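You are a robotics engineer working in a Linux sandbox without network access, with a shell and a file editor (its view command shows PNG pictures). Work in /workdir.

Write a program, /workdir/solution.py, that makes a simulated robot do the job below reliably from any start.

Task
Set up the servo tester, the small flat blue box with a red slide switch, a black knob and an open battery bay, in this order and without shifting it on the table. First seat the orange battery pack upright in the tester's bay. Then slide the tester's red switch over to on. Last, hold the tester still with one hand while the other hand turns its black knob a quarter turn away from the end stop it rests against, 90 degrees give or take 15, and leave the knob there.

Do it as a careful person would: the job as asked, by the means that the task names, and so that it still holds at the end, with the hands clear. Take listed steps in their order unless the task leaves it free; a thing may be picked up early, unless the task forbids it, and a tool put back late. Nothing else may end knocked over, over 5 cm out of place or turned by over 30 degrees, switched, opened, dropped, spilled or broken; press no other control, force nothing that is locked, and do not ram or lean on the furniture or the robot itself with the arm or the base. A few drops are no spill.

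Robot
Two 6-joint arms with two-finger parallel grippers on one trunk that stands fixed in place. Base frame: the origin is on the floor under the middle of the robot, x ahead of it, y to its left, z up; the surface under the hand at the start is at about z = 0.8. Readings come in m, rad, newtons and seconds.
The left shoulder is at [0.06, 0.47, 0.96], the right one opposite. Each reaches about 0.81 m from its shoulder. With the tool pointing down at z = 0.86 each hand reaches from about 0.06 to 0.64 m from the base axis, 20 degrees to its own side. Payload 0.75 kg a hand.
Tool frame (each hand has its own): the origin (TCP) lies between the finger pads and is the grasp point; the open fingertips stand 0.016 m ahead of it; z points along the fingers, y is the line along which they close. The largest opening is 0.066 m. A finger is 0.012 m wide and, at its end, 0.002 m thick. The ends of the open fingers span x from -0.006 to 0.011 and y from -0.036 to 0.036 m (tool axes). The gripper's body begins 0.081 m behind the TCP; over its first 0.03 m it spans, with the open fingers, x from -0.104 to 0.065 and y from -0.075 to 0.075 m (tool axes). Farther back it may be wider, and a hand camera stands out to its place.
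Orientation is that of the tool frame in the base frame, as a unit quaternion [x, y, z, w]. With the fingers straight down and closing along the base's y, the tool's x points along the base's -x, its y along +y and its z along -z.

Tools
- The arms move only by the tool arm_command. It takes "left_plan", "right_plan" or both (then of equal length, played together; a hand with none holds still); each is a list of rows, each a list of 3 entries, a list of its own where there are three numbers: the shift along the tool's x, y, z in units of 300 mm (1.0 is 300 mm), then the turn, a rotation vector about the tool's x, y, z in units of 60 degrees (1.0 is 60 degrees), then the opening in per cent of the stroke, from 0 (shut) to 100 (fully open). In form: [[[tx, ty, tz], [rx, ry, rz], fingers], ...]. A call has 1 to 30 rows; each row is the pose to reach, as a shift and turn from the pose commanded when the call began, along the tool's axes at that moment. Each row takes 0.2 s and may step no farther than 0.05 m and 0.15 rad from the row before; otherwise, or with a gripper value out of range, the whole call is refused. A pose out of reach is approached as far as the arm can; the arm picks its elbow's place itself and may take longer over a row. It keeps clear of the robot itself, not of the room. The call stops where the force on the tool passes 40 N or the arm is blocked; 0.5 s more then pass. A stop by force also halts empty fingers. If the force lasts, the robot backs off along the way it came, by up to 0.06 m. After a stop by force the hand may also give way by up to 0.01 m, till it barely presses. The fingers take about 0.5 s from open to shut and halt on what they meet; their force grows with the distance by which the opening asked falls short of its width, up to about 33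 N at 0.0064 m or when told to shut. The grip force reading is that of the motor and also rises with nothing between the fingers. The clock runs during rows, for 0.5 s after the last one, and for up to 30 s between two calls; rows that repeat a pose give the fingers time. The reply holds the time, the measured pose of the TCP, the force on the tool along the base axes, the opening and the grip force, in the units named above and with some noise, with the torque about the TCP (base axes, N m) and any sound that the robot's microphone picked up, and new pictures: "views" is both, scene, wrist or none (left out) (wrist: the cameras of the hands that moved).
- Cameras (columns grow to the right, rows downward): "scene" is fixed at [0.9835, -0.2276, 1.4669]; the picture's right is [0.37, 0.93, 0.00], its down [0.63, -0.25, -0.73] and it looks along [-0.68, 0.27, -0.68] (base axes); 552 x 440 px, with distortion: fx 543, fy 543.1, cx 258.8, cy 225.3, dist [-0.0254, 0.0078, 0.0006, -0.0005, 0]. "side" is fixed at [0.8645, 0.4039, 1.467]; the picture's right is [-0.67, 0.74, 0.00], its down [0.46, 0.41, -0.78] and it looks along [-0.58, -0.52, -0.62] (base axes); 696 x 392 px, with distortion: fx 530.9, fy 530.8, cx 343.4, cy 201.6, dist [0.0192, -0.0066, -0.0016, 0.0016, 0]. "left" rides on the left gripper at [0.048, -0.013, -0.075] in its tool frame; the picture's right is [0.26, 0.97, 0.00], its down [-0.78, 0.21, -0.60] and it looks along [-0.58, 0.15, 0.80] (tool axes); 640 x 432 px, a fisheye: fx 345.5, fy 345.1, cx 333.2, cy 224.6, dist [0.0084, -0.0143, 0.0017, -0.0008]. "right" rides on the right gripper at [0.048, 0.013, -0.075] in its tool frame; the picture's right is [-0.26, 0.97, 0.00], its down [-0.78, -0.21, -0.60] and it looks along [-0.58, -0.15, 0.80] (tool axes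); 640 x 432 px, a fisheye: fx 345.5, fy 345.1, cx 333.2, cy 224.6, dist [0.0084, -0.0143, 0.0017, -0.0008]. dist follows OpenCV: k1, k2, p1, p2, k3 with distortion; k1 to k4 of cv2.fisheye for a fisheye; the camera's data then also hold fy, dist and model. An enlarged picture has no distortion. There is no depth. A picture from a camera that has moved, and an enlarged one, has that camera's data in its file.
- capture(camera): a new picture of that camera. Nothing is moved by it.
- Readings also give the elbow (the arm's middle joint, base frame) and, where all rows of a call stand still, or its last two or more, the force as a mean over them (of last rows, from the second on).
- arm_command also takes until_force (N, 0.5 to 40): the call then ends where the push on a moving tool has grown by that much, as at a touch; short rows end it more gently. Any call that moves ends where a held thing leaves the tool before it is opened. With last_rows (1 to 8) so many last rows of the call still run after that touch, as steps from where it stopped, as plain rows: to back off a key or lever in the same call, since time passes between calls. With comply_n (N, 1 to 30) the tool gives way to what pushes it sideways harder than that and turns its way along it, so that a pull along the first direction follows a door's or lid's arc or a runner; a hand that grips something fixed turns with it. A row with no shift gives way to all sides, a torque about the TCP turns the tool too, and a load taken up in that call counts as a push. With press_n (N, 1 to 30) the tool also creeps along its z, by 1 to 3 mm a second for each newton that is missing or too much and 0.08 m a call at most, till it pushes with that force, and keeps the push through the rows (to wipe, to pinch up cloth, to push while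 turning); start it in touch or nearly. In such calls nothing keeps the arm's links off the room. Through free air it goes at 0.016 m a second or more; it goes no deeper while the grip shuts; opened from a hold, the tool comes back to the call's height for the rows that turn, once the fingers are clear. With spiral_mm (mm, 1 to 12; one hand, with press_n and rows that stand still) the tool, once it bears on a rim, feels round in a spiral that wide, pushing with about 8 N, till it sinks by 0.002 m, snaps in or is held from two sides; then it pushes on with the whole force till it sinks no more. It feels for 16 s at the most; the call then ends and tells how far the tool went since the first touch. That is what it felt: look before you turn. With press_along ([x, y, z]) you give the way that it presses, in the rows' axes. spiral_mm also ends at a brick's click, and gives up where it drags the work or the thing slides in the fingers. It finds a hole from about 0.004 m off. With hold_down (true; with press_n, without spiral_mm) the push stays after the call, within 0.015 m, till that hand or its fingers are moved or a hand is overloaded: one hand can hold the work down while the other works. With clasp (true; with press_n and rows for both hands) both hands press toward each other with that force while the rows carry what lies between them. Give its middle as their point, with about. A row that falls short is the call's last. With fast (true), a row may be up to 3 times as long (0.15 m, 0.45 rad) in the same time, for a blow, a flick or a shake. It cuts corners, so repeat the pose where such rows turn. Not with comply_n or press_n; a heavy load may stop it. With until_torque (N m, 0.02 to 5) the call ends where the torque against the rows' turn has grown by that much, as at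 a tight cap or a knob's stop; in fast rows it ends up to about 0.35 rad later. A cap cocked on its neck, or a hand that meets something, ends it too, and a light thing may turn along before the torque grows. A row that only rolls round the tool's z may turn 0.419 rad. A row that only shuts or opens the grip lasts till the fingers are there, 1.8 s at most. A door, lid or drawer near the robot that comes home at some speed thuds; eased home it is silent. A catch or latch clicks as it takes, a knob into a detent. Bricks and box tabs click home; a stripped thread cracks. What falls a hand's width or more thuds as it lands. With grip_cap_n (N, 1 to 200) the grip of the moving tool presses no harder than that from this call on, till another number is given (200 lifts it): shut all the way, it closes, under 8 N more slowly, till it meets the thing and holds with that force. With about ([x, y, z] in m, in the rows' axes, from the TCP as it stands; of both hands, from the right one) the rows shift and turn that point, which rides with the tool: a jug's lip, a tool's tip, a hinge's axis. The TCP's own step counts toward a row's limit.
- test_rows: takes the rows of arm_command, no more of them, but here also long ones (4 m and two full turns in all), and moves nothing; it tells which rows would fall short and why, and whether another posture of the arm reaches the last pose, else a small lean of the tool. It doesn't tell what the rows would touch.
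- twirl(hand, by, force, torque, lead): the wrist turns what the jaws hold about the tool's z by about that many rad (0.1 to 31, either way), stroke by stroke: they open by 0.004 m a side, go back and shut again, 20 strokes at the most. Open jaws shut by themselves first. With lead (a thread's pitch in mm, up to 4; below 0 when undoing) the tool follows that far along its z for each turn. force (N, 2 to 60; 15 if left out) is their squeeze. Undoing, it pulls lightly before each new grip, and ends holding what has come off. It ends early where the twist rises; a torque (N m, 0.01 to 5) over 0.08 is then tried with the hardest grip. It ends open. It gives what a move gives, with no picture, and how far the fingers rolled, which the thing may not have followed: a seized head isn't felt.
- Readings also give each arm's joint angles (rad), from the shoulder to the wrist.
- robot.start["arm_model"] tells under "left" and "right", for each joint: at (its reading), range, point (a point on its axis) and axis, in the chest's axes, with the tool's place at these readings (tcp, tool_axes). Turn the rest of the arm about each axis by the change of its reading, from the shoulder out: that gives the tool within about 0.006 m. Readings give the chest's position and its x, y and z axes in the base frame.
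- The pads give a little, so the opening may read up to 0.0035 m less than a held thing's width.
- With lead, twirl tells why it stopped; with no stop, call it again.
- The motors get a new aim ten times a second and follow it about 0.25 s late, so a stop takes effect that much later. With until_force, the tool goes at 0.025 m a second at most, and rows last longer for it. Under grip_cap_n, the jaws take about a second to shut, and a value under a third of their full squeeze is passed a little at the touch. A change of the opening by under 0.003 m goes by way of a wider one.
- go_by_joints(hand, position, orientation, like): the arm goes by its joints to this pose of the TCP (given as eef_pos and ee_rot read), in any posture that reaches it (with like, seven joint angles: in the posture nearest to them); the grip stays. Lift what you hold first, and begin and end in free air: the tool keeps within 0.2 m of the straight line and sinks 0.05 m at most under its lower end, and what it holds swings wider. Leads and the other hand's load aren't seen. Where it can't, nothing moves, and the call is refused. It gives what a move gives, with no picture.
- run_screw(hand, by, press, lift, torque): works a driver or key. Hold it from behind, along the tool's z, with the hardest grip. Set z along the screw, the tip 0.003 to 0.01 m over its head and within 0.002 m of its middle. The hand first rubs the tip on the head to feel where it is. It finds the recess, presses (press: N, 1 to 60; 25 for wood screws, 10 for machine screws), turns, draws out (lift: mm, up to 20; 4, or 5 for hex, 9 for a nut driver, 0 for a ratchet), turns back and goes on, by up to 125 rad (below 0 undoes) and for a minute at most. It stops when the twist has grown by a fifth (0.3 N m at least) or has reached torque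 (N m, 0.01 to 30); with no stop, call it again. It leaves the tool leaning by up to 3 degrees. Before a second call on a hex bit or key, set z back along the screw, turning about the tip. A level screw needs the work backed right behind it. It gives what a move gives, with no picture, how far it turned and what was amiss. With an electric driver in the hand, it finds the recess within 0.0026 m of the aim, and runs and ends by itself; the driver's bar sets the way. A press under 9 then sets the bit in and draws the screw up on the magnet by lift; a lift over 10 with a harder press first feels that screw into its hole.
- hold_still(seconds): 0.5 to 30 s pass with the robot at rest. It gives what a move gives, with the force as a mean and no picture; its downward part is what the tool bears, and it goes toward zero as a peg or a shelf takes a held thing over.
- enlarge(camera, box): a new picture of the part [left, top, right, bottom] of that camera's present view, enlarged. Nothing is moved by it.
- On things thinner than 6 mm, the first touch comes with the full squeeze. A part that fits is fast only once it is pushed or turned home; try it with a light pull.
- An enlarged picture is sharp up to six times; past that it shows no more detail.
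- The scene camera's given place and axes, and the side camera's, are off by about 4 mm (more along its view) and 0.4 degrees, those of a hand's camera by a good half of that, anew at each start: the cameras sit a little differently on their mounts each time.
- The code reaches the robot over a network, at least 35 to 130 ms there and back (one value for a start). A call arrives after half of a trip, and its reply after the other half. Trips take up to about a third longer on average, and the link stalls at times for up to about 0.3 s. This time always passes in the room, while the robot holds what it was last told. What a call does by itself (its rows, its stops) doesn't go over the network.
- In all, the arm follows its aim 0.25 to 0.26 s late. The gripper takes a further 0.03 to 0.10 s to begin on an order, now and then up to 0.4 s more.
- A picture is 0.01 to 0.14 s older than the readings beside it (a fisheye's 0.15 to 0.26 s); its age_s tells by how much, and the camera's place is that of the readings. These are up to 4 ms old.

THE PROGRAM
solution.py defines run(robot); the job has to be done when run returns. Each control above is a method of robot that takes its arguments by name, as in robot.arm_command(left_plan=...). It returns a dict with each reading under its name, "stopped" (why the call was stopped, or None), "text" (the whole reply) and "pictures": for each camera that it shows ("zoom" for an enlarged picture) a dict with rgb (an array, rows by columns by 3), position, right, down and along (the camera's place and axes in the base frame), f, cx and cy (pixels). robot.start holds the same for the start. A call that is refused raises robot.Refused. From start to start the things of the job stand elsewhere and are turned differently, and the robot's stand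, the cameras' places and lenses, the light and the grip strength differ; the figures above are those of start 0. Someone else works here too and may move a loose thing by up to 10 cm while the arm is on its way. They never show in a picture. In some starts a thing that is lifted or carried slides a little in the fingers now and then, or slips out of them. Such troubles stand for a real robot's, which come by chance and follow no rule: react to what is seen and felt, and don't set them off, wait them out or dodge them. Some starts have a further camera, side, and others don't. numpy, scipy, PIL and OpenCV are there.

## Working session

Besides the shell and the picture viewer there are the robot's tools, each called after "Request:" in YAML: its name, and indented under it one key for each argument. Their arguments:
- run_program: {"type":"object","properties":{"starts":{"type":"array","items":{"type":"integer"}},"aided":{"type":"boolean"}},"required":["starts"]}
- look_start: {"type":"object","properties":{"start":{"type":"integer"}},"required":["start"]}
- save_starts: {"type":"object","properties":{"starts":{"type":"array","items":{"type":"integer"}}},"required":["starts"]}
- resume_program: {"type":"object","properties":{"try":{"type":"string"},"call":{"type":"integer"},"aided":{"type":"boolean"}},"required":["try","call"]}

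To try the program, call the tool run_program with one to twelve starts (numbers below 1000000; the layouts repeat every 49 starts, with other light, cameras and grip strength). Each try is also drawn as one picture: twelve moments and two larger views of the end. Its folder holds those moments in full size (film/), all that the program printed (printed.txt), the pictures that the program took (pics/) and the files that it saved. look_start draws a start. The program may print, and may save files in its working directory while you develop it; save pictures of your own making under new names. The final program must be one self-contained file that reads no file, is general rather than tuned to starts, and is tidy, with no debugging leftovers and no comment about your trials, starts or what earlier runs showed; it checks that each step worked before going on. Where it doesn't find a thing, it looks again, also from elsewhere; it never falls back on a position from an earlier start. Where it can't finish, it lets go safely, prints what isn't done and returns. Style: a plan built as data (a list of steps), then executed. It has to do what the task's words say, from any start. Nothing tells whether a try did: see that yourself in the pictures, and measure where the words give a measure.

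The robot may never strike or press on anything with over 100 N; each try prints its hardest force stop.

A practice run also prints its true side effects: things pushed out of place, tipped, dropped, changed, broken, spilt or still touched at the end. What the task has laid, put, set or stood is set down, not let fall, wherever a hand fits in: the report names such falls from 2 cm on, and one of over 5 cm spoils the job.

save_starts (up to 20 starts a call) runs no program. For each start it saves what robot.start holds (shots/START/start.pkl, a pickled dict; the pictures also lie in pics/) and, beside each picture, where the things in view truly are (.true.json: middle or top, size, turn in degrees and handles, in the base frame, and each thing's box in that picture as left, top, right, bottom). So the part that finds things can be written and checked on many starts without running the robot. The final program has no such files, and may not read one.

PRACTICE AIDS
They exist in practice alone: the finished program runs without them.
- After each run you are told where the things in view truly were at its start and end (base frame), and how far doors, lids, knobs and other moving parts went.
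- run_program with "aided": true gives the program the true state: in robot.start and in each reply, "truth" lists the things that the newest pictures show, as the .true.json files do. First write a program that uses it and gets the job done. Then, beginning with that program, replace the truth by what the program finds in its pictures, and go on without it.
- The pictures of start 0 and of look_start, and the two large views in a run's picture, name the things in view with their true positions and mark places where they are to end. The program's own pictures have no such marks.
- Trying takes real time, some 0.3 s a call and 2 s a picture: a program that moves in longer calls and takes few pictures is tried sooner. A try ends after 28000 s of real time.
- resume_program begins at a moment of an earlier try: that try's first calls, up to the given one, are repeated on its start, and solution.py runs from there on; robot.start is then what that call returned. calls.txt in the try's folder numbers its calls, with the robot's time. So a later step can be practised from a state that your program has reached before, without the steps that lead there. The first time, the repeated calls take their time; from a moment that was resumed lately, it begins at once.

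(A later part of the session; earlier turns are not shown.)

```bash
cd /workdir; cat dev/plan.py
```

```text
from arm import *
# ------------------------------------------------------------------ choosing grasps and touches

LEAD = block([0, 36, 36], [20, 44, 38])     # where the plugged-in lead arches over the case
SWITCH_ON = SWITCH + [SWITCH_TRAVEL, 0, 0]
# The table and the robot's trunk.
FIXTURES = [(np.eye(4), block([500, 0, 750], [2000, 2000, 100])), (np.eye(4), block([0, 0, 860], [420, 1300, 110]))]
SEAT = frame([BAY.mean(0)[0], BAY.mean(0)[1], BAY_FLOOR + PACK[1, 2]])
SEATED = PACK + SEAT[:3, 3]
KNOB_GRIP = np.r_[KNOB.mean(0)[:2], 28.5 * MM]
KNOB_WAIST = 25 * MM                        # height at which banked fingers centre on the knob's axis
KNOB_OPENING, PACK_OPENING = 34 * MM, 48 * MM
PUSH_HEIGHT, PUSH_GAP = 23 * MM, 2.5 * MM
HOVER = 20 * MM
SHORT = 2.5 * MM                            # a press begins this far above what it presses on
REGRASP = 2.0                               # price of setting the battery down to grasp it anew
SHUN = 0.5                                  # price of a pose like one at which there was trouble
APART = 12 * MM                             # least room between the two arms

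Carry = namedtuple('Carry', 'arm grasp width goal')
Turn = namedtuple('Turn', 'arm start stroke holder hold')


def tool_at(point, axes, tool_point=PAD):
    """Tool poses that put a point of the tool on a point in the room."""
    poses = np.tile(np.eye(4), np.broadcast_shapes(np.shape(point)[:-1], axes.shape[:-2]) + (1, 1))
    poses[..., :3, :3], poses[..., :3, 3] = axes, point - (axes @ np.asarray(tool_point)[..., None])[..., 0]
    return poses


def obstacles_on(tester, *boxes):
    return [(tester, box) for box in (LEAD, *boxes)] + FIXTURES


def cramped(room, least, wanted, weight):
    """The price of having less room than is wanted. A little less than the least is a last resort."""
    lack = np.maximum(least - room, 0)
    last_resort = np.where(lack > 4 * MM, np.inf, 10 * (lack > 0) + 3 * lack / MM)
    return weight * np.maximum(1 - room / wanted, 0) ** 2 + last_resort


def pose_cost(arm, poses, opening, obstacles, wanted, least=2 * MM):
    """Strain at the poses and just above them, plus a price for scant room and for what has gone wrong before."""
    cost = np.maximum(arm.strain(poses), arm.strain(raised(poses, HOVER)))
    for axes in arm.shunned:
        cost += SHUN * (np.abs(poses[..., :3, :3] - axes).max((-2, -1)) < 0.25)
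    live = np.isfinite(cost)
    room = clearance(poses[live], hand_shape(arm.side, opening), obstacles)
    cost[live] += cramped(room, least, wanted, 3)
    return cost


def entry(arm, pose, tester):
    """Poses on the hand's way from its vantage to just above the pose."""
    return np.array([blend(arm.vantage(pose, tester), raised(pose, HOVER), s) for s in np.linspace(0, 1, 5)])


def can_enter(arm, pose, opening, tester):
    way = np.concatenate([[arm.aloft(arm.vantage(pose, tester))], entry(arm, pose, tester), [raised(pose, HOVER / 2)]])
    room = clearance(way, hand_shape(arm.side, opening), [(tester, SEATED), (tester, LEAD)])
    return room[:2].min() > 12 * MM and room.min() > 0 and np.isfinite(arm.strain(way)).all()


def pack_grasps():
    """Tool poses in the battery's frame, with the width that each grips and its price.

    Near its middle the battery is held best; a hand that must tilt far needs its top. Only where it lies can a
    hand come from the side of its foot."""
    tilts = [*range(-90, 91, 6), -135, -120, -105, 105, 120, 135]
    options = [(height * MM, lean(rad(azimuth), rad(tilt))) for height in (6, 13, 21) for azimuth in (0, 90, 180, 270)
               for tilt in tilts]
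    heights, axes = map(np.array, zip(*options))
    return tool_at(np.outer(heights, UP), axes), np.abs(axes[:, :, 1]) @ (PACK[1] - PACK[0]), heights / (30 * MM)


def seats(tester):
    return np.array([tester @ SEAT @ frame(R=turn(UP * yaw)) for yaw in (0, np.pi)])


def plan_carry(arms, tester, pack, find_spots, held=None):
    """The first of the fewest, easiest moves that take the battery to its seat, and whether it ends there.

    Only if no single move will do are the spots asked for, where the battery can be set down between two."""
    grasps, widths, price = pack_grasps()
    if held:
        grasps, widths, price = np.concatenate([[held.grasp], grasps]), np.r_[held.width, widths], np.r_[0, price]
    obstacles = [(tester, box) for box in (LEAD, BAY, CASE, KNOB, SWITCH)] + FIXTURES[1:]

    def costs(places, height=0.0):
        poses, columns = places[:, None] @ grasps, []
        for arm in arms:
            cost = pose_cost(arm, poses, PACK_OPENING, obstacles, 12 * MM)
            cost[clearance(poses, hand_shape(arm.side, PACK_OPENING), FIXTURES[:1]) < MM] = np.inf
            columns.append(np.maximum(cost, arm.strain(raised(poses, height))) + price / 2)
        return np.hstack(columns)

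    first = costs(pack[None])[0]
    if held:
        first = np.where(np.arange(len(first)) == arms.index(held.arm) * len(grasps), 0, np.inf)
    places = seats(tester)
    cost, to_go = 1.5 * costs(places, 40 * MM), np.zeros(2)
    if (first + cost).min() > 2 * REGRASP:
        rests = RESTS[:1] if pack[2, 2] > 0.7 else [RESTS[0], (-PACK[0] @ np.abs(pack[2, :3]), pack[:3, :3])]
        spots = np.array([frame([x, y, TABLE + height], turn(UP * rad(yaw)) @ R)
                          for x, y in find_spots() for height, R in rests for yaw in range(0, 360, 15)])
        places, cost = np.concatenate([places, spots]), np.vstack([cost, costs(spots)])
        to_go = np.r_[to_go, np.full(len(spots), np.inf)]
        for _ in range(3):
            to_go[2:] = (cost[2:] + (cost + to_go[:, None]).min(0)).min(1) + REGRASP
    total = first + cost + to_go[:, None]
    place, choice = np.unravel_index(total.argmin(), total.shape)
    if not np.isfinite(total[place, choice]):
        raise Trouble('no hand can bring the battery pack from where it is to the bay')
    k, g = divmod(choice, len(grasps))
    note('carry cost %.1f' % total.min(), describe(arms[k], pack @ grasps[g]), '>', describe(arms[k], places[place] @ grasps[g]), 'width %.3f at %.0f' % (widths[g], carry(grasps[g], PAD)[2] * 1e3), 'seat' if place < 2 else places[place][:2, 3])  #DBG
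    return Carry(arms[k], grasps[g], widths[g], places[place]), place < 2


def touches(arm, points, azimuths, tilts, rolls, aside=0.0):
    """Tool poses that put on each point the lowest edge of the shut fingertips, or of the one so far aside.

    With them comes a price for each lean."""
    outward = arm.outward(points.mean(0))
    azimuth, tilt, roll = rad(np.array(list(itertools.product(azimuths, tilts, rolls)))).T
    axes = Rotation.from_euler('ZYZ', np.c_[outward + azimuth, np.pi - tilt, roll]).as_matrix()
    edge = TIP + [0, aside, 0] + TIP_HALF * np.clip(-4 * axes[:, 2], -1, 1)
    return tool_at(points[:, None], axes, edge), 0.27 * azimuth ** 2 + 0.15 * roll ** 2


def plan_slide(arms, tester, at):
    """Hand, opening and pose that put a fingertip just behind the switch's cap, to push it to on.

    Wide open, the fingers can reach past the battery pack on both sides."""
    way, across, cap = tester[:3, 0], tester[:3, 1], SWITCH + [at, 0, 0]
    point = carry(tester, [[cap[0, 0], cap.mean(0)[1], PUSH_HEIGHT]])
    options = []
    for arm, aside in itertools.product(arms, (0, STROKE / 2, -STROKE / 2)):
        (poses,), price = touches(arm, point, range(-72, 73, 8), range(4, 61, 4), range(-90, 91, 15), aside)
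        live, opening = np.isfinite(arm.strain(poses)), 2 * abs(aside)
        poses, price, shape = poses[live], price[live], hand_shape(arm.side, opening)
        poses[:, :3, 3] += np.outer(poses[:, :3, 2] @ across, across * 4 * MM)
        for _ in range(30):
            lack = PUSH_GAP - clearance(poses, shape[:20], [(tester, cap)])
            poses[:, :3, 3] -= np.outer(np.maximum(lack, 0), way)
        ends = np.array([poses, frame(way * (SWITCH_TRAVEL - at + 2 * PUSH_GAP)) @ poses])
        cost = pose_cost(arm, ends, opening, obstacles_on(tester, BAY, SEATED, KNOB), 10 * MM).max(0) + price
        cost += 5 * np.maximum(1 - clearance(ends[1], shape, [(tester, CASE)]) / (3.5 * MM), 0)
        cost += 2.5 * np.minimum(poses[:, :3, 2] @ way, 0) ** 2 + 0.3 * bool(aside)
        options += [(c, arm, opening, pose) for c, pose in zip(cost, poses) if np.isfinite(c)]
    for cost, arm, opening, pose in sorted(options, key=lambda option: option[0]):
        if can_enter(arm, pose, opening, tester):
            note('slide cost %.1f' % cost, describe(arm, pose), opening, 'z', np.round((inv(tester) @ pose)[:3, 2], 2), 'tips', np.round(carry(inv(tester) @ pose, TIP + np.outer([-1, 1], [0, opening / 2, 0])) * 1e3).tolist(), 'room %.0f' % (1e3 * clearance(pose, hand_shape(arm.side, opening), obstacles_on(tester, BAY, SEATED, KNOB))))  #DBG
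            return arm, opening, pose
    raise Trouble('no hand can reach the switch')


def hold_options(arm, tester):
    """Costs and tool poses, cheapest first, for pressing on the top panel or on a corner of the bay's rim."""
    points = np.array([(x, y, PANEL / MM) for x in np.linspace(-58, 58, 15) for y in np.linspace(-39, 39, 12)]) * MM
    spots, dot = tool_at(carry(tester, points), np.eye(3), np.zeros(3)), np.zeros((1, 4))
    price = 0.3 * ((points[:, :2] / CASE[1, :2]) ** 4).sum(1) + (clearance(spots, dot, [(tester, DISPLAY)]) < 4 * MM)
    free = clearance(spots, dot, obstacles_on(tester, BAY, KNOB, SWITCH_ON)) > 8 * MM
    rim = corners(BAY + np.outer([1, -1], [2.2 * MM, 2.2 * MM, 0]))[1::2]
    poses, lean_price = touches(arm, carry(tester, np.vstack([points[free], rim])) + UP * SHORT,
                                range(-75, 76, 15), (10, 20, 30, 40, 48, 54, 60), (-80, -40, -20, 0, 20, 40, 80))
    cost = pose_cost(arm, poses, 0, obstacles_on(tester, KNOB, SWITCH_ON), 10 * MM, 3 * MM)
    cost += np.r_[price[free], np.full(len(rim), 1.2)][:, None] + lean_price
    poses, cost, shape = poses[np.isfinite(cost)], cost[np.isfinite(cost)], hand_shape(arm.side, 0)
    room = np.minimum(clearance(poses, shape, [(tester, BAY), (tester, SEATED)]),
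                      clearance(poses, shape[12:], [(tester, CASE)]) + 2 * MM)
    cost += np.where(room < 0, np.inf, 1.5 * np.maximum(1 - room / (8 * MM), 0) ** 2)
    order = np.argsort(cost)[:np.isfinite(cost).sum()]
    return cost[order], poses[order]


def swung(pose, pivot, angle, count):
    """Poses from the given one on, turned about an upright axis by up to the angle."""
    return np.array([moved(pose, spin=UP * angle * s, pivot=pivot) for s in np.linspace(0, 1, count)])


def knob_options(arm, tester, angle):
    """Unlike ways, cheapest first, to turn the knob in equal strokes: cost, first pose and angle of a stroke."""
    point, step = carry(tester, KNOB_GRIP), rad(2.5)
    leans = list(itertools.product(range(-48, 61, 4), range(-16, 17, 8)))
    azimuths = arm.outward(point) + np.sign(angle) * step * np.arange(-72, 73)
    grid = tool_at(point, turn(np.outer(azimuths, UP)) @ np.array(
        [[turn([rad(bank), 0, 0]) @ lean(0, rad(tilt))] for tilt, bank in leans]))
    shape = hand_shape(arm.side, KNOB_OPENING)
    rise = np.maximum(TABLE + PANEL + 2.5 * MM - lowest(grid, shape[:20]), 0)
    off_centre = (KNOB_GRIP[2] + rise - KNOB_WAIST) * grid[..., 2, 1]
    grid[..., :3, 3] += rise[..., None] * UP - off_centre[..., None] * grid[..., :3, 1] * [1, 1, 0]
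    cost = pose_cost(arm, grid, KNOB_OPENING, obstacles_on(tester, BAY, SEATED, SWITCH_ON), 10 * MM)
    cost += [[0.8 * (bank / 16) ** 2] for _, bank in leans]
    options = []
    for span in (36, 18, 12, 9, 6, 4):
        worst = np.lib.stride_tricks.sliding_window_view(cost, span + 1, 1).max(2)
        worst += 0.7 * (np.ceil(abs(angle) / (span * step) - 0.05) - 1)
        for _ in range(25):
            i, j = np.unravel_index(worst.argmin(), worst.shape)
            if np.isfinite(worst[i, j]):
                options.append((worst[i, j], grid[i, j], np.sign(angle) * span * step))
                worst[np.abs(grid[:, :-span] - grid[i, j]).max((2, 3)) < 0.2] = np.inf
    return sorted(options, key=lambda option: option[0])


def separation(swept, candidates):
    """Least distance between a set of spheres and each of the candidates' sets."""
    swept = swept.reshape(-1, 4)
    distance = cdist(candidates[..., :3].reshape(-1, 3), swept[:, :3]) - swept[:, 3]
    return (distance.min(1).reshape(candidates.shape[:2]) - candidates[..., 3]).min(1)


def sweep(arm, start, stroke, tester):
    """The spheres that an arm passes through in a stroke, its two ends first, and on its way there."""
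    arc = swung(start, carry(tester, KNOB_GRIP), stroke, 5)[[0, 4, 1, 2, 3]]
    way_in = [*arm.route(arm.home, arm.vantage(start, tester))[-2::-3], *entry(arm, start, tester)[::2]]
    return arm.spheres(np.concatenate([arc, raised(arc[[0, 1, 3]], HOVER), way_in]), KNOB_OPENING)


def plan_turn(arms, tester, angle):
    """The easiest pairing of one hand turning the knob with the other hand holding the tester down."""
    best = np.inf, None
    for arm, other in (arms, arms[::-1]):
        hold_cost, holds = hold_options(other, tester)
        bulk = other.spheres(holds, 0)
        for cost, start, stroke in knob_options(arm, tester, angle) if len(holds) else []:
            if cost + hold_cost[0] > best[0] or not can_enter(arm, start, KNOB_OPENING, tester):
                continue
            swept = sweep(arm, start, stroke, tester)
            for batch in np.array_split(np.arange(len(holds)), len(holds) // 100 + 1):
                batch = batch[cost + hold_cost[batch] < best[0]]
                for arm_part, other_part in ((swept[:2, -23:], bulk[:, -23:]), (swept, bulk)):
                    room = separation(arm_part, other_part[batch])
                    total = cost + hold_cost[batch] + cramped(room, APART, 3 * APART, 4)
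                    batch, total = batch[total < best[0]], total[total < best[0]]
                for k in np.argsort(total):
                    if can_enter(other, holds[batch[k]], 0, tester):
                        best = total[k], Turn(arm, start, stroke, other, holds[batch[k]])
                        break
    if best[1] is None:
        raise Trouble('the two hands cannot both reach the tester')
    note('turn cost %.1f' % best[0], describe(best[1].arm, best[1].start), round(np.degrees(best[1].stroke)), 'hold', describe(best[1].holder, best[1].hold), np.round(carry(inv(tester) @ best[1].hold, TIP) * 1e3))  #DBG
    return best[1]


def describe(arm, T):  #DBG
    q = arm.joints(T)  #DBG
    return '%s tilt%2.0f bank%3.0f bend%.2f lift%.2f' % (arm.side[0], np.degrees(np.arccos(min(1, -T[2, 2]))), np.degrees(np.arcsin(T[2, 1])), q[2], q[1])  #DBG
```

View /workdir/runs/041_start48/film.png

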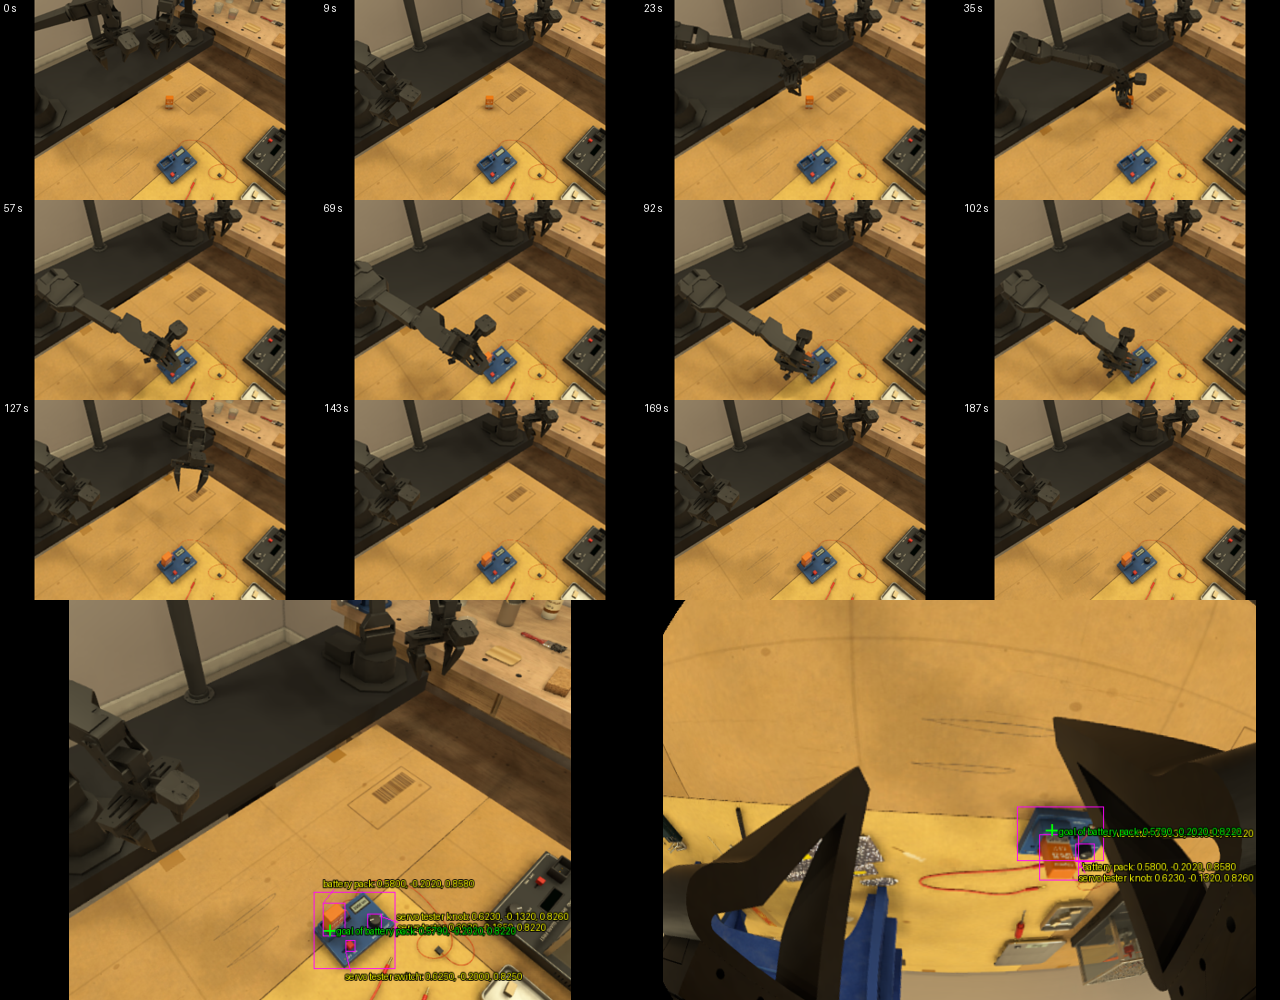

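Request:
save_starts:
  starts: [40,41,42,43,44,45,46,47,48]

```text
shots/40: start.pkl, pics/000_scene.true.json, pics/000_right.true.json, pics/000_left.true.json, pics/000_side.true.json
shots/41: start.pkl, pics/000_scene.true.json, pics/000_right.true.json, pics/000_left.true.json, pics/000_side.true.json
shots/42: start.pkl, pics/000_scene.true.json, pics/000_right.true.json, pics/000_left.true.json, pics/000_side.true.json
shots/43: start.pkl, pics/000_scene.true.json, pics/000_right.true.json, pics/000_left.true.json, pics/000_side.true.json
shots/44: start.pkl, pics/000_scene.true.json, pics/000_right.true.json, pics/000_left.true.json, pics/000_side.true.json
shots/45: start.pkl, pics/000_scene.true.json, pics/000_right.true.json, pics/000_left.true.json, pics/000_side.true.json
shots/46: start.pkl, pics/000_scene.true.json, pics/000_right.true.json, pics/000_left.true.json, pics/000_side.true.json
shots/47: start.pkl, pics/000_scene.true.json, pics/000_right.true.json, pics/000_left.true.json, pics/000_side.true.json
shots/48: start.pkl, pics/000_scene.true.json, pics/000_right.true.json, pics/000_left.true.json, pics/000_side.true.json
```

```bash
cd /workdir; ls dev; ls shots | head -70 | tr '\n' ' '; head -c 600 layouts.json 2>/dev/null || head -c 600 dev/layouts.json; cat dev/build.py
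```

```text
a1.py
a2.py
a3.py
a4.py
a5.py
a6.py
a7.py
a8.py
arm.py
base.py
bench.py
blind.py
build.py
c1.py
c2.py
c3.py
c4.py
c5.py
c6.py
c7.py
c8.py
dbg.py
devtail.py
e1.py
e2.py
e3.py
e4.py
e5.py
geom.py
holdshift.py
j1.py
job.py
lookonly.py
noside.py
nudges.py
perch.py
plan.py
shifts.py
slips.py
t2.py
t3.py
t_28.py
t_carry.py
t_fail.py
t_hard.py
t_hard2.py
t_hard3.py
t_k.py
t_lie.py
t_lie2.py
t_plan.py
t_rand.py
t_sl.py
t_sl2.py
t_spot.py
t_survey.py
t_turn.py
t_vant.py
t_wrong.py
v1.py
vision.py
x5.py
0 1 10 100 101 102 103 11 12 13 14 147026 15 153 16 17 18 19 2 20 205 21 22 23 24 25 257 26 27 28 29 3 30 308 31 32 33 34 35 359 36 37 38 39 4 40 41 410 42 43 44 45 46 460 47 48 49 490 490003 49001 49002 490029 490031 49024 491 492 493 494 5 50 {"0": {"b": [0.489, 0.146, -95.0], "t": [0.59, -0.045, 14.0], "l": [0.2736, 0.0968, 1.0993], "r": [0.3143, -0.1627, 1.052], "lq": [0.0, 1.0, 0.006, -0.003], "rq": [-0.001, 1.0, -0.005, -0.004]}, "1": {"b": [0.42, 0.229, 168.0], "t": [0.49, 0.0, 119.0], "l": [0.3173, 0.1583, 1.052], "r": [0.2751, -0.0912, 1.0789], "lq": [0.001, 1.0, 0.005, -0.003], "rq": [-0.001, 1.0, -0.006, -0.002]}, "2": {"b": [0.394, 0.136, 98.0], "t": [0.506, -0.139, 95.0], "l": [0.2818, 0.0691, 1.0507], "r": [0.3555, -0.2208, 1.053], "lq": [0.001, 1.0, 0.006, -0.004], "rq": [0.0, 1.0, -0.003, -0.004]}, "3": {"b": [0.514, import sys,re
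dev='dev' in sys.argv
parts=[]
for m in('geom','vision','arm','plan','bench','job'):
    L=open(f'/workdir/dev/{m}.py').read().split('\n')
    if m!='geom': L=L[1:]
    if not dev: L=[l for l in L if not l.endswith('#DBG')]
    parts.append('\n'.join(L).strip('\n'))
s='\n\n\n'.join(parts)+'\n'
if dev: s+=open('/workdir/dev/devtail.py').read()
for a in sys.argv[2:]: s+='\n'+open('/workdir/dev/'+a).read()
open('/workdir/solution.py','w').write(s)
compile(s,'s','exec'); print(len(s.split('\n')),'lines')
```

```bash
cd /workdir/dev; cat t_28.py; echo ----; cat t_rand.py; echo ----; cat t_turn.py; echo ---; cat geom.py; nproc
```

```text
from dbg import *
from plan import *
import plan,time
from multiprocessing import Pool
st=pickle.load(open('../shots/0/start.pkl','rb'))
arms=[Linkage(st,s) for s in('left','right')]
out=[]; plan.note=lambda *a:out.append(' '.join(map(str,a)))
def one(i):
    rng=np.random.default_rng(i); x,y=np.array([.563,-.138])+rng.normal(0,0.007,2); yaw=65+rng.uniform(-6,6)
    T=flat(x,y,rad(yaw)); out.clear(); t=time.time()
    try:
        p=plan_turn(arms,T,rad(-90)); arc=swung(p.start,carry(T,KNOB_GRIP),p.stroke,7)
        r=out[0]+' room %.1f'%(1e3*clearance(arc,hand_shape(p.arm.side,KNOB_OPENING),obstacles_on(T,BAY,SEATED,SWITCH_ON)).min())
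    except Trouble as e: r='FAIL'
    return '(%.3f %.3f %.0f) %s %.0fs'%(x,y,yaw,r,time.time()-t)
if __name__=='__main__':
    with Pool(2) as P: print('\n'.join(P.map(one,range(24))))
----
from dbg import *
from plan import *
import plan,time
from multiprocessing import Pool
L=json.load(open('../layouts.json')); st=pickle.load(open('../shots/0/start.pkl','rb'))
arms=[Linkage(st,s) for s in('left','right')]
out=[]; plan.note=lambda *a:out.append(' '.join(map(str,a)))
P0=np.array([l['t'][:2] for l in L.values()])
def one(i):
    rng=np.random.default_rng(i); x,y=P0[i%40]+rng.normal(0,0.012,2); yaw=rng.uniform(-180,180)
    k=max(np.hypot(x-.06,y-.47)-.81,0); x-=k*.62; y+=k*.78
    T=flat(x,y,rad(yaw)); res=[]
    for f in (lambda:plan_turn(arms,T,rad(-90)),lambda:plan_slide(arms,T,0)):
        out.clear()
        try: f(); res.append(out[0])
        except Trouble as e: res.append('FAIL cost 99')
    return (x,y,yaw,res)
if __name__=='__main__':
    with Pool(2) as P: R=P.map(one,range(int(sys.argv[1])))
    c=np.array([[float(r.split()[2]) for r in q[3]] for q in R])
    for k in (0,1):
        print([(t,round((c[:,k]>t).mean(),3)) for t in (3,4,5,6,8,50)])
        for i in np.argsort(-c[:,k])[:22 if k==0 else 6]: print('(%.2f %.2f %4.0f)'%R[i][:3],R[i][3][k][:130])
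----
from dbg import *
from plan import *
import plan,time
from multiprocessing import Pool
L=json.load(open('../layouts.json')); st=pickle.load(open('../shots/0/start.pkl','rb'))
arms=[Linkage(st,s) for s in('left','right')]
out=[]; plan.note=lambda *a:out.append(' '.join(map(str,a)))
def one(s):
    l=L[s]; T=flat(*l['t'][:2],rad(l['t'][2])); t0=time.time(); out.clear()
    try:
        p=plan_turn(arms,T,rad(-90))
        arc=swung(p.start,carry(T,KNOB_GRIP),p.stroke,7)
        out.append('minbend %.2f case %.1f'%(p.arm.joints(arc)[:,2].min(), 1e3*(placed(arc,hand_shape(p.arm.side,KNOB_OPENING))[...,2]-hand_shape(p.arm.side,KNOB_OPENING)[:,3]-TABLE-PANEL).min()))
    except Trouble as e: out.append('FAIL')
    return '%2s (%.2f %.2f %4.0f) %s %.0fs'%(s,*l['t'][:3],' | '.join(out),time.time()-t0)
if __name__=='__main__':
    with Pool(2) as P:
        for r in P.imap(one, sys.argv[1:] or list(L)): print(r,flush=True)
---
"""Sets up the servo tester: seats the battery pack, slides the switch on and turns the knob a quarter turn.

The job is the list PLAN at the end of the file. Each step has an action, and a check that goes by fresh pictures.
The things are found by fitting their shapes to the edges in the pictures. The same fits calibrate each arm from its
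hand's camera, and the grasps and touches are chosen anew from where the things stand.
"""
import itertools
from collections import namedtuple

import cv2
import numpy as np
from scipy.linalg import block_diag
from scipy.spatial.distance import cdist
from scipy.spatial.transform import Rotation

MM = 0.001
TABLE = 0.8
UP = np.array([0.0, 0.0, 1.0])
rad, inv, norm = np.radians, np.linalg.inv, np.linalg.norm


# ------------------------------------------------------------------ geometry

def frame(p=(0, 0, 0), R=None):
    T = np.eye(4)
    T[:3, 3] = p
    if R is not None:
        T[:3, :3] = R
    return T


def turn(v):
    return Rotation.from_rotvec(v).as_matrix()


def rotvec(R):
    return Rotation.from_matrix(R).as_rotvec()


def carry(T, points):
    return np.asarray(points) @ T[:3, :3].T + T[:3, 3]


def unit(v):
    return v / np.maximum(norm(v, axis=-1, keepdims=True), 1e-12)


def wrap(angle):
    return (angle + np.pi) % (2 * np.pi) - np.pi


def heading(v):
    return np.arctan2(v[1], v[0])


def flat(x, y, yaw, z=TABLE):
    return frame([x, y, z], turn(UP * yaw))


def moved(T, shift=(0, 0, 0), spin=(0, 0, 0), pivot=None):
    """T turned about a pivot (its own origin if none), then shifted, both in base axes."""
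    R = turn(np.asarray(spin, float))
    pivot = T[:3, 3] if pivot is None else pivot
    return frame(pivot + R @ (T[:3, 3] - pivot) + shift, R @ T[:3, :3])


def blend(A, B, t):
    return moved(A, t * (B[:3, 3] - A[:3, 3]), t * rotvec(B[:3, :3] @ A[:3, :3].T))


def gap(A, B):
    return norm(A[:3, 3] - B[:3, 3]), norm(rotvec(A[:3, :3].T @ B[:3, :3]))


def lean(azimuth, tilt):
    """Tool axes with the fingers tilted from straight down toward an azimuth."""
    return turn(UP * azimuth) @ turn([0, np.pi - tilt, 0])


def block(centre, size):
    """Low and high corner, in metres, of a box given in millimetres."""
    return (np.array(centre) + np.outer([-0.5, 0.5], size)) * MM


def corners(box):
    return np.array(list(itertools.product(*box.T)))



def note(*a):  #DBG
    print(*a, flush=True)  #DBG
2
```

```bash
cd /workdir/dev; cat bench.py; sed -n 1,110p vision.py
```

```text
from plan import *
# ------------------------------------------------------------------ keeping track of the things

USABLE, FAIR, SURE = 0.3, 0.4, 0.55                 # quality of a fit that confirms a pose, suggests one, settles it
LOOKOUTS = [(0.3, 0.05), (0.36, 0.3), (0.5, 0.2)]   # where a hand looks from, mirrored for the right one


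class Bench:
    """What is known of the tester, its controls and the battery pack, kept up to date from pictures."""

    def __init__(self, robot, arms):
        self.robot, self.arms = robot, arms
        pictures = robot.start['pictures']
        self.cameras = {name: View(pictures[name], camera_pose(pictures[name]))
                        for name in ('scene', 'side') if name in pictures}
        self.tester = self.pack = None
        self.missed = None                      # where a hand last went for the battery pack in vain
        self.pointer = self.end_stop = None     # direction of the knob's pointer, now and when first seen
        self.seated, self.slid = False, 0.0

    def bodies(self):
        return [Body(TESTER_PARTS, self.tester), Body(SWITCH_PARTS, self.tester @ frame([self.slid, 0, 0]))]

    def pack_in_bay(self):
        return [Body([(None, None, SEATED)], self.tester)] if self.seated else []

    def hands(self):
        return np.vstack([arm.spheres(arm.pose, arm.opening) for arm in self.arms])

    def overviews(self, prepare=lambda arm: None):
        """Names and pictures of the fixed cameras, then of the hands' cameras from several places."""
        for name, camera in self.cameras.items():
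            yield name, View(self.robot.capture(camera=name)['pictures'][name], camera.pose, blinds=self.hands())
        for arm in self.arms:
            for other in self.arms:
                other.park()
            prepare(arm)
            for x, y in LOOKOUTS:
                arm.travel(arm.overhead(np.array([x, y * np.sign(arm.shoulder[1]), TABLE])))
                yield arm.side, View(arm.snap(), arm.pose @ arm.mount, blinds=self.hands())

    def closeups(self, point, radius, names=None):
        """Enlarged pictures of a place from the fixed cameras that have it in view."""
        views = []
        for name in names or self.cameras:
            camera = self.cameras[name]
            middle, half = camera.project(point), camera.picture['f'] * radius / norm(point - camera.pose[:3, 3])
            if camera.inside(middle, -half / 3):
                box = np.clip([middle - half, middle + half], 0, camera.rgb.shape[1::-1]).astype(int).ravel()
                picture = self.robot.enlarge(camera=name, box=box.tolist())['pictures']['zoom']
                views.append(View(picture, camera.pose, blinds=self.hands()))
        return views

    def closer(self, name, view, point, radius):
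        return (self.closeups(point, radius, [name]) if name in self.cameras else []) or [view]

    def find_tester(self):
        """Finds the tester anywhere on the table, and makes the fixed cameras agree on where it is."""
        found = {}
        for count, (name, view) in enumerate(self.overviews(), 1):
            rough = spot_tester(view)
            if rough is not None:
                view, = self.closer(name, view, rough[:3, 3] + UP * PANEL, 90 * MM)
                view = View(view.picture, view.pose, spread(4 * MM, rad(0.4)), blinds=self.hands())
                tester = Body(TESTER_PARTS, rough, on_table(20 * MM, rad(10)))
                if quality(fit([view], [tester], 10 * MM)) > FAIR:
                    found[name] = tester.pose, view.pose
                note('tester in', name, '%.2f' % quality(fit([view], [tester], MM)), show(tester.pose))  #DBG
            if found and count >= len(self.cameras):
                break
        else:
            raise Trouble('the tester is not to be seen')
        poses = [tester for tester, _ in found.values()]
        self.tester = blend(poses[0], poses[-1], 0.5)
        for name in found.keys() & self.cameras.keys():
            self.cameras[name].pose = self.tester @ inv(found[name][0]) @ found[name][1]

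    def pack_findings(self):
        """Quality, pose and picture for each orange patch that one camera after the other shows."""
        for name, overview in self.overviews(self.gauge):
            for place in blobs(overview, is_orange(overview.rgb), TABLE + 0.025, 3e-4, 5e-3):
                view, = self.closer(name, overview, place, 70 * MM)
                score, pose = fit_resting_pack(view, place, self.bodies())
                note('pack in', name, '%.2f' % score, pose is not None and show(pose))  #DBG
                if score > FAIR:
                    yield score, pose, view

    def find_pack(self):
        """Finds the battery pack. It looks on from elsewhere after a dim finding, or one that has misled a hand."""
        findings = []
        for score, pose, view in self.pack_findings():
            findings.append((score, pose, view))
            if score > SURE and (self.missed is None or gap(self.missed, pose)[0] > 8 * MM):
                break
        else:
            if not findings:
                raise Trouble('the battery pack is not to be seen')
            _, pose, view = max(findings, key=lambda finding: finding[0])
        standing = pose[2, 2] > 0.7
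        self.pack = pose if standing else foot_down([view] + self.closeups(pose[:3, 3], 70 * MM), pose)
        keep('found', [view], [Body(PACK_PARTS, self.pack)])  #DBG

    def inspect(self):
        """Looks at the tester closely with the fixed cameras, notes where it is and gives the pictures."""
        views = self.closeups(self.tester[:3, 3] + UP * 35 * MM, 90 * MM)
        tester = Body(TESTER_PARTS, self.tester, on_table(4 * MM, rad(3)))
        tally = fit(views, [tester] + self.pack_in_bay(), 6 * MM)[:, 0]
        note('inspect', tally.tolist(), show(inv(self.tester) @ tester.pose))  #DBG
        if quality(tally) > USABLE:
            self.tester = tester.pose
        elif tally[:, 1].sum() > 60:
            raise Trouble('the tester is not where it was')
        return views

    def read_controls(self, views):
        """Notes how the switch and the knob stand, as far as the pictures show them."""
        slid = switch_in(views, self.tester, self.bodies()[:1] + self.pack_in_bay())
        point = carry(self.tester, [POINTER])
        angles = [pointer_in(view, self.tester) for view in views if not view.hidden(point, self.pack_in_bay())[0]]
        angles = [angle for angle in angles if angle is not None]
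        note('controls', slid if slid is None else round(slid * 1e3, 1), np.round(np.degrees(angles), 1))  #DBG
        if slid is not None:
            self.slid = slid
        if angles:
            self.pointer = np.median([DIAL_MIDDLE + wrap(angle - DIAL_MIDDLE) for angle in angles])
        if self.end_stop is None:
            self.end_stop = self.pointer

    def watch_switch(self, arm):
        """Notes how the switch stands, and where the tester is, while a hand is at it."""
        self.read_controls([arm.view(arm.snap(), self.hands())] + self.inspect())

    def review(self):
        """Brings everything up to date while the hands are out of the way."""
        views = self.inspect()
        seat = seats(self.tester)[0]
        pack = Body(PACK_PARTS, seat, spread([1.5 * MM, 1.5 * MM, 4 * MM], rad(3)))
        tally = fit(views, [pack] + self.bodies(), 6 * MM)[:, 0]
        distance, angle = gap(seat, pack.pose)
        note('seated?', tally.tolist(), show(inv(seat) @ pack.pose))  #DBG
        keep('review', views, [pack] + self.bodies())  #DBG
        if tally[:, 1].sum() > 15:
            self.seated = quality(tally) > USABLE and distance < 4 * MM and angle < rad(8)
        if self.seated:
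            self.pack = seat
        self.read_controls(views)

    def register(self, arm, bodies, target):
        """Fits a new picture of the hand's camera to the bodies that a function makes.

        Gives the picture and the tally and pose of one of them; a fit too far from what was expected counts nothing."""
        picture, options = arm.snap(), []
        for guided in (False, True):
            view, things = arm.view(picture, self.hands()), bodies()
            if guided:
                aim_at(view, things[target])
            tally = fit([view], things, 10 * MM)[0, target]
            surprise = view.drift() @ inv(view.prior_doubt) @ view.drift()
            options.append((view, tally * [surprise < 120, 1], things[target].pose))
        note('sight', arm.side, ['%.2f' % quality(o[1]) for o in options], tally, np.round(view.drift() * [1e3, 1e3, 1e3, 57, 57, 57], 1), 'surprise %.0f' % surprise, 'sd', np.round(np.sqrt(np.diag(view.doubt))[:3] * 1e3, 1), 'pack', show(inv(things[-1].prior) @ things[-1].pose))  #DBG
        keep('sight', [view], things)  #DBG
        return max(options, key=lambda option: quality(option[1]))

    def sight_tester(self, arm):
        """Calibrates the arm on the tester. Gives its camera's picture in a list, or none if that shows too little.

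        Where the picture leaves a doubt, the fixed cameras make sure that the tester is still in its place."""
        view, tally, _ = self.register(arm, lambda: self.bodies() + self.pack_in_bay(), 0)
        if quality(tally) < USABLE:
            self.inspect()
        if quality(tally) < 0.7 * USABLE:
            return []
        arm.learn(view)
        return [view]

    def gauge(self, arm):
        """Has a hand that is not yet calibrated sight the tester from overhead."""
        if not arm.bias.any():
            arm.travel(arm.overhead(self.tester[:3, 3]))
            self.sight_tester(arm)

    def sight_pack(self, arm, shift, spin):
        """Measures where the resting battery is, as the hand's camera sees it."""
        doubt = resting(self.tester, self.pack, shift, spin)
        view, tally, pack = self.register(arm, lambda: self.bodies() + [Body(PACK_PARTS, self.pack, doubt)], 2)
        if quality(tally) < USABLE:
            raise Trouble('the battery pack is not where it was')
        arm.learn(view)
        self.pack = pack

    def track_pack(self, arm, expected):
        """Measures with every camera where the held battery is, which may have sagged or swung in the fingers."""
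        picture, closeups, options = arm.snap(), self.closeups(expected[:3, 3] - UP * 25 * MM, 90 * MM), []
        for sag in np.arange(0, 40, 6) * MM:
            for swing in (0, -0.15, 0.15):
                view, guess = arm.view(picture, self.hands()), moved(expected, -UP * sag, arm.pose[:3, 1] * swing)
                pack = Body(PACK_PARTS, guess, spread(4 * MM, rad(6)))
                options.append((fit([view] + closeups, [pack] + self.bodies(), 6 * MM), view, pack))
            tally, view, pack = max(options, key=lambda option: option[0][:, 0, 0].sum())
            if sag and quality(tally[:, 0]) > 2 * USABLE:
                break
        note('track', [o[0][:, 0, 0].sum().item() for o in options], tally[:, 0].tolist(), 'tester', tally[:, 1].tolist(), show(inv(expected) @ pack.pose), 'sd', np.round(np.sqrt(np.diag(pack.doubt)) * [1e3, 1e3, 1e3, 57, 57, 57], 1), 'view', np.round(view.drift() * [1e3, 1e3, 1e3, 57, 57, 57], 1))  #DBG
        keep('track', [view] + closeups, [pack] + self.bodies())  #DBG
        if tally[1:, 1, 1].sum() > 150 and quality(tally[1:, 1]) < USABLE:
            raise Trouble('the tester is not where it was')
        if quality(tally[:, 0]) < USABLE:
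            raise Trouble('the battery pack is not in the hand as it should be')
        arm.learn(view)
        self.pack = pack.pose

    def free_spots(self):
        """Places within both hands' reach where the table is bare, with no lead across it."""
        spots = np.array([flat(x, y, 0) for x in (0.36, 0.42, 0.48) for y in (-0.12, -0.06, 0, 0.06, 0.12)])
        spots = spots[clearance(spots, np.zeros((1, 4)), [(self.tester, CASE), (self.tester, LEAD)]) > 60 * MM]
        patch = np.array([(x, y, 0) for x in range(-30, 31) for y in range(-30, 31) if np.hypot(x, y) < 30]) * MM
        bare = np.ones(len(spots), bool)
        for view in self.closeups(spots[:, :3, 3].mean(0), 0.2, ['scene']):
            colours = view.colours(view.project(spots[:, None, :3, 3] + patch))
            bare = (colours[..., 1] < 0.62 * colours[..., 0]).sum(1) < 5
        note('spots', spots[:, :2, 3].tolist(), bare)  #DBG
        return spots[bare if bare.any() else slice(None), :2, 3]
from geom import *
# ------------------------------------------------------------------ the things' shapes
# Tester frame: origin on the table under its middle, x from OFF toward ON.
# Battery frame: origin in its middle, x along its width, z from its foot to its top.

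PANEL, BAY_FLOOR, BAY_RIM = 18 * MM, 22 * MM, 44 * MM
CASE = block([0, 0, 10], [130, 90, 16])
BAY = block([-38, 22, 30.2], [46, 34, 28.4])
PLUG = block([0, 18, 26], [9, 6, 16])
SWITCH = block([-46, -24, 24.6], [12, 14, 13.2])
KNOB = block([34, -18, 26], [24.8, 24.8, 16])
DISPLAY = block([38, 26, 19.25], [36.2, 14.2, 0])
OUTLINE = block([0, 0, 18], [126.65, 87.15, 0])
PACK = block([0, 0, 0], [34, 22, 72])
LABEL = block([0, 0, -14.3], [26, 22, 20.4])
POINTER = np.r_[KNOB.mean(0)[:2], 35.3 * MM]
DIAL_MIDDLE = rad(90)                       # direction of the knob's pointer midway between its end stops
SWITCH_TRAVEL = 12 * MM
# The battery's ways to rest (height of its middle, axes), and what it may rest on (height, extent).
RESTS = [(PACK[1, 2], np.eye(3)), (PACK[1, 1], turn([np.pi / 2, 0, 0])), (PACK[1, 0], turn([0, np.pi / 2, 0]))]
FLOORS = [(0, block([0, 0, 0], [4000, 4000, 0])), (PANEL, CASE), (BAY_RIM, BAY)]
# Corners of a finger in the tool frame, in millimetres, with y counted from its pad.
FINGER = np.array([[-1.3, 0, 16.3], [8.3, 0, 16.3], [8.3, 2.9, 16.3], [-16, 4, -25], [14.75, 15.8, -15]])


def is_blue(c):
    return c[..., 2] > 1.12 * c[..., 0] + 2


def is_orange(c):
    return (c[..., 1] < 0.68 * c[..., 0]) & (c[..., 2] < 0.58 * c[..., 1]) & (c[..., 0] > 45)


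def is_red(c):
    return (c[..., 1] < 0.48 * c[..., 0]) & (c[..., 2] > 0.5 * c[..., 1]) & (c[..., 0] > 50)


def is_dark(c):
    return (c.max(axis=-1) < 66) & ~is_blue(c)


def is_pale(c):
    return (c[..., 1] > 0.88 * c[..., 0]) & (c[..., 1] > 85) & ~is_blue(c)


def is_table(c):
    return (c[..., 1] > 0.56 * c[..., 0]) & (c[..., 2] < 0.73 * c[..., 1]) & (c[..., 0] > 30)


# Kind of edge: a colour mix that falls across it, and tests for its inner and outer side.
EDGE_KINDS = {
    'case': ((-1.0, 0, 1.0), lambda a, b: (a[..., 2] > 0.85 * a[..., 0]) & is_table(b)),
    'outline': ((0, 0.5, 0.5), lambda a, b: is_blue(a) & ~is_dark(b)),
    'display': ((0, 1.0, 0), lambda a, b: is_pale(a) & (b[..., 1] < 0.75 * a[..., 1])),
    'switch': ((1.0, -0.5, -0.5), lambda a, b: is_red(a) & ~is_red(b) & ~is_dark(b)),
    'knob': ((1.0, 0, -1.0), lambda a, b: ~is_blue(a) & (a[..., 0] < 130) & is_blue(b)),
    'finger': ((-0.5, -0.5, 0), lambda a, b: (a[..., 0] < 110) & (b.max(axis=-1) > 1.5 * a.max(axis=-1))),
    'pack': ((1.0, -1.33, 0), lambda a, b: is_orange(a) & ~is_orange(b) & ~is_dark(b)),
}
LEAST_DETAIL = {'outline': 1.5, 'display': 0.4}     # pixels per millimetre that it takes to make out the finer kinds


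def box_edges(box, radius, spacing=3 * MM):
    """Rows of point, tangent and the two face normals along the edges of a rounded box."""
    core = box + np.outer([1, -1], [radius] * 3)
    rows = []
    for i, j, k in ((0, 1, 2), (1, 2, 0), (2, 0, 1)):
        count = max(3, int((core[1, i] - core[0, i]) / spacing))
        for s, a, b in itertools.product((np.arange(count) + 1) / (count + 1), (0, 1), (0, 1)):
            point = np.empty(3)
            point[[i, j, k]] = core[0, i] + s * (core[1, i] - core[0, i]), core[a, j], core[b, k]
            rows.append([point, np.eye(3)[i], np.eye(3)[j] * (2 * a - 1), np.eye(3)[k] * (2 * b - 1)])
    return np.array(rows)


def box_outline(box, radius):
    """A function that gives the rounded box's contour as seen from an eye point."""
    P, T, A, B = box_edges(box, radius).transpose(1, 0, 2)

    def contour(eye):
        sight = eye - P
        seen = ((A * sight).sum(1) - radius) * ((B * sight).sum(1) - radius) < 0
        out = unit(np.cross(T, sight))
        out *= np.sign((out * (A + B)).sum(1))[:, None]
        return (P + radius * out)[seen], T[seen], out[seen]
    return contour


def decal_outline(box, trim, spacing):
    """The same for a rectangle that lies flat on the tester, less its corners."""
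    rows = []
    for i, side in itertools.product((0, 1), (0, 1)):
        for s in np.linspace(box[0, i] + trim, box[1, i] - trim, int((box[1, i] - box[0, i]) / spacing)):
            point = box[side].copy()
            point[i] = s
            rows.append([point, np.eye(3)[i], np.eye(3)[1 - i] * (2 * side - 1)])
    return lambda eye: np.array(rows).transpose(1, 0, 2)


def label_outline(box):
    """The same for the upper and lower border of the battery's label, on the wide face that is turned to the eye."""
    def contour(eye):
        rows = np.array([[(x, box[int(eye[1] > 0), 1], box[end, 2]), (1, 0, 0), UP * (1 - 2 * end)]
                         for x in np.linspace(*box[:, 0], 8) for end in (0, 1)])
        facing = unit(eye - rows[:, 0])[:, 1] * np.sign(eye[1])
        return rows[facing > 0.3].transpose(1, 0, 2)
    return contour


def knob_outline(box, taper=1.6 * MM):
```

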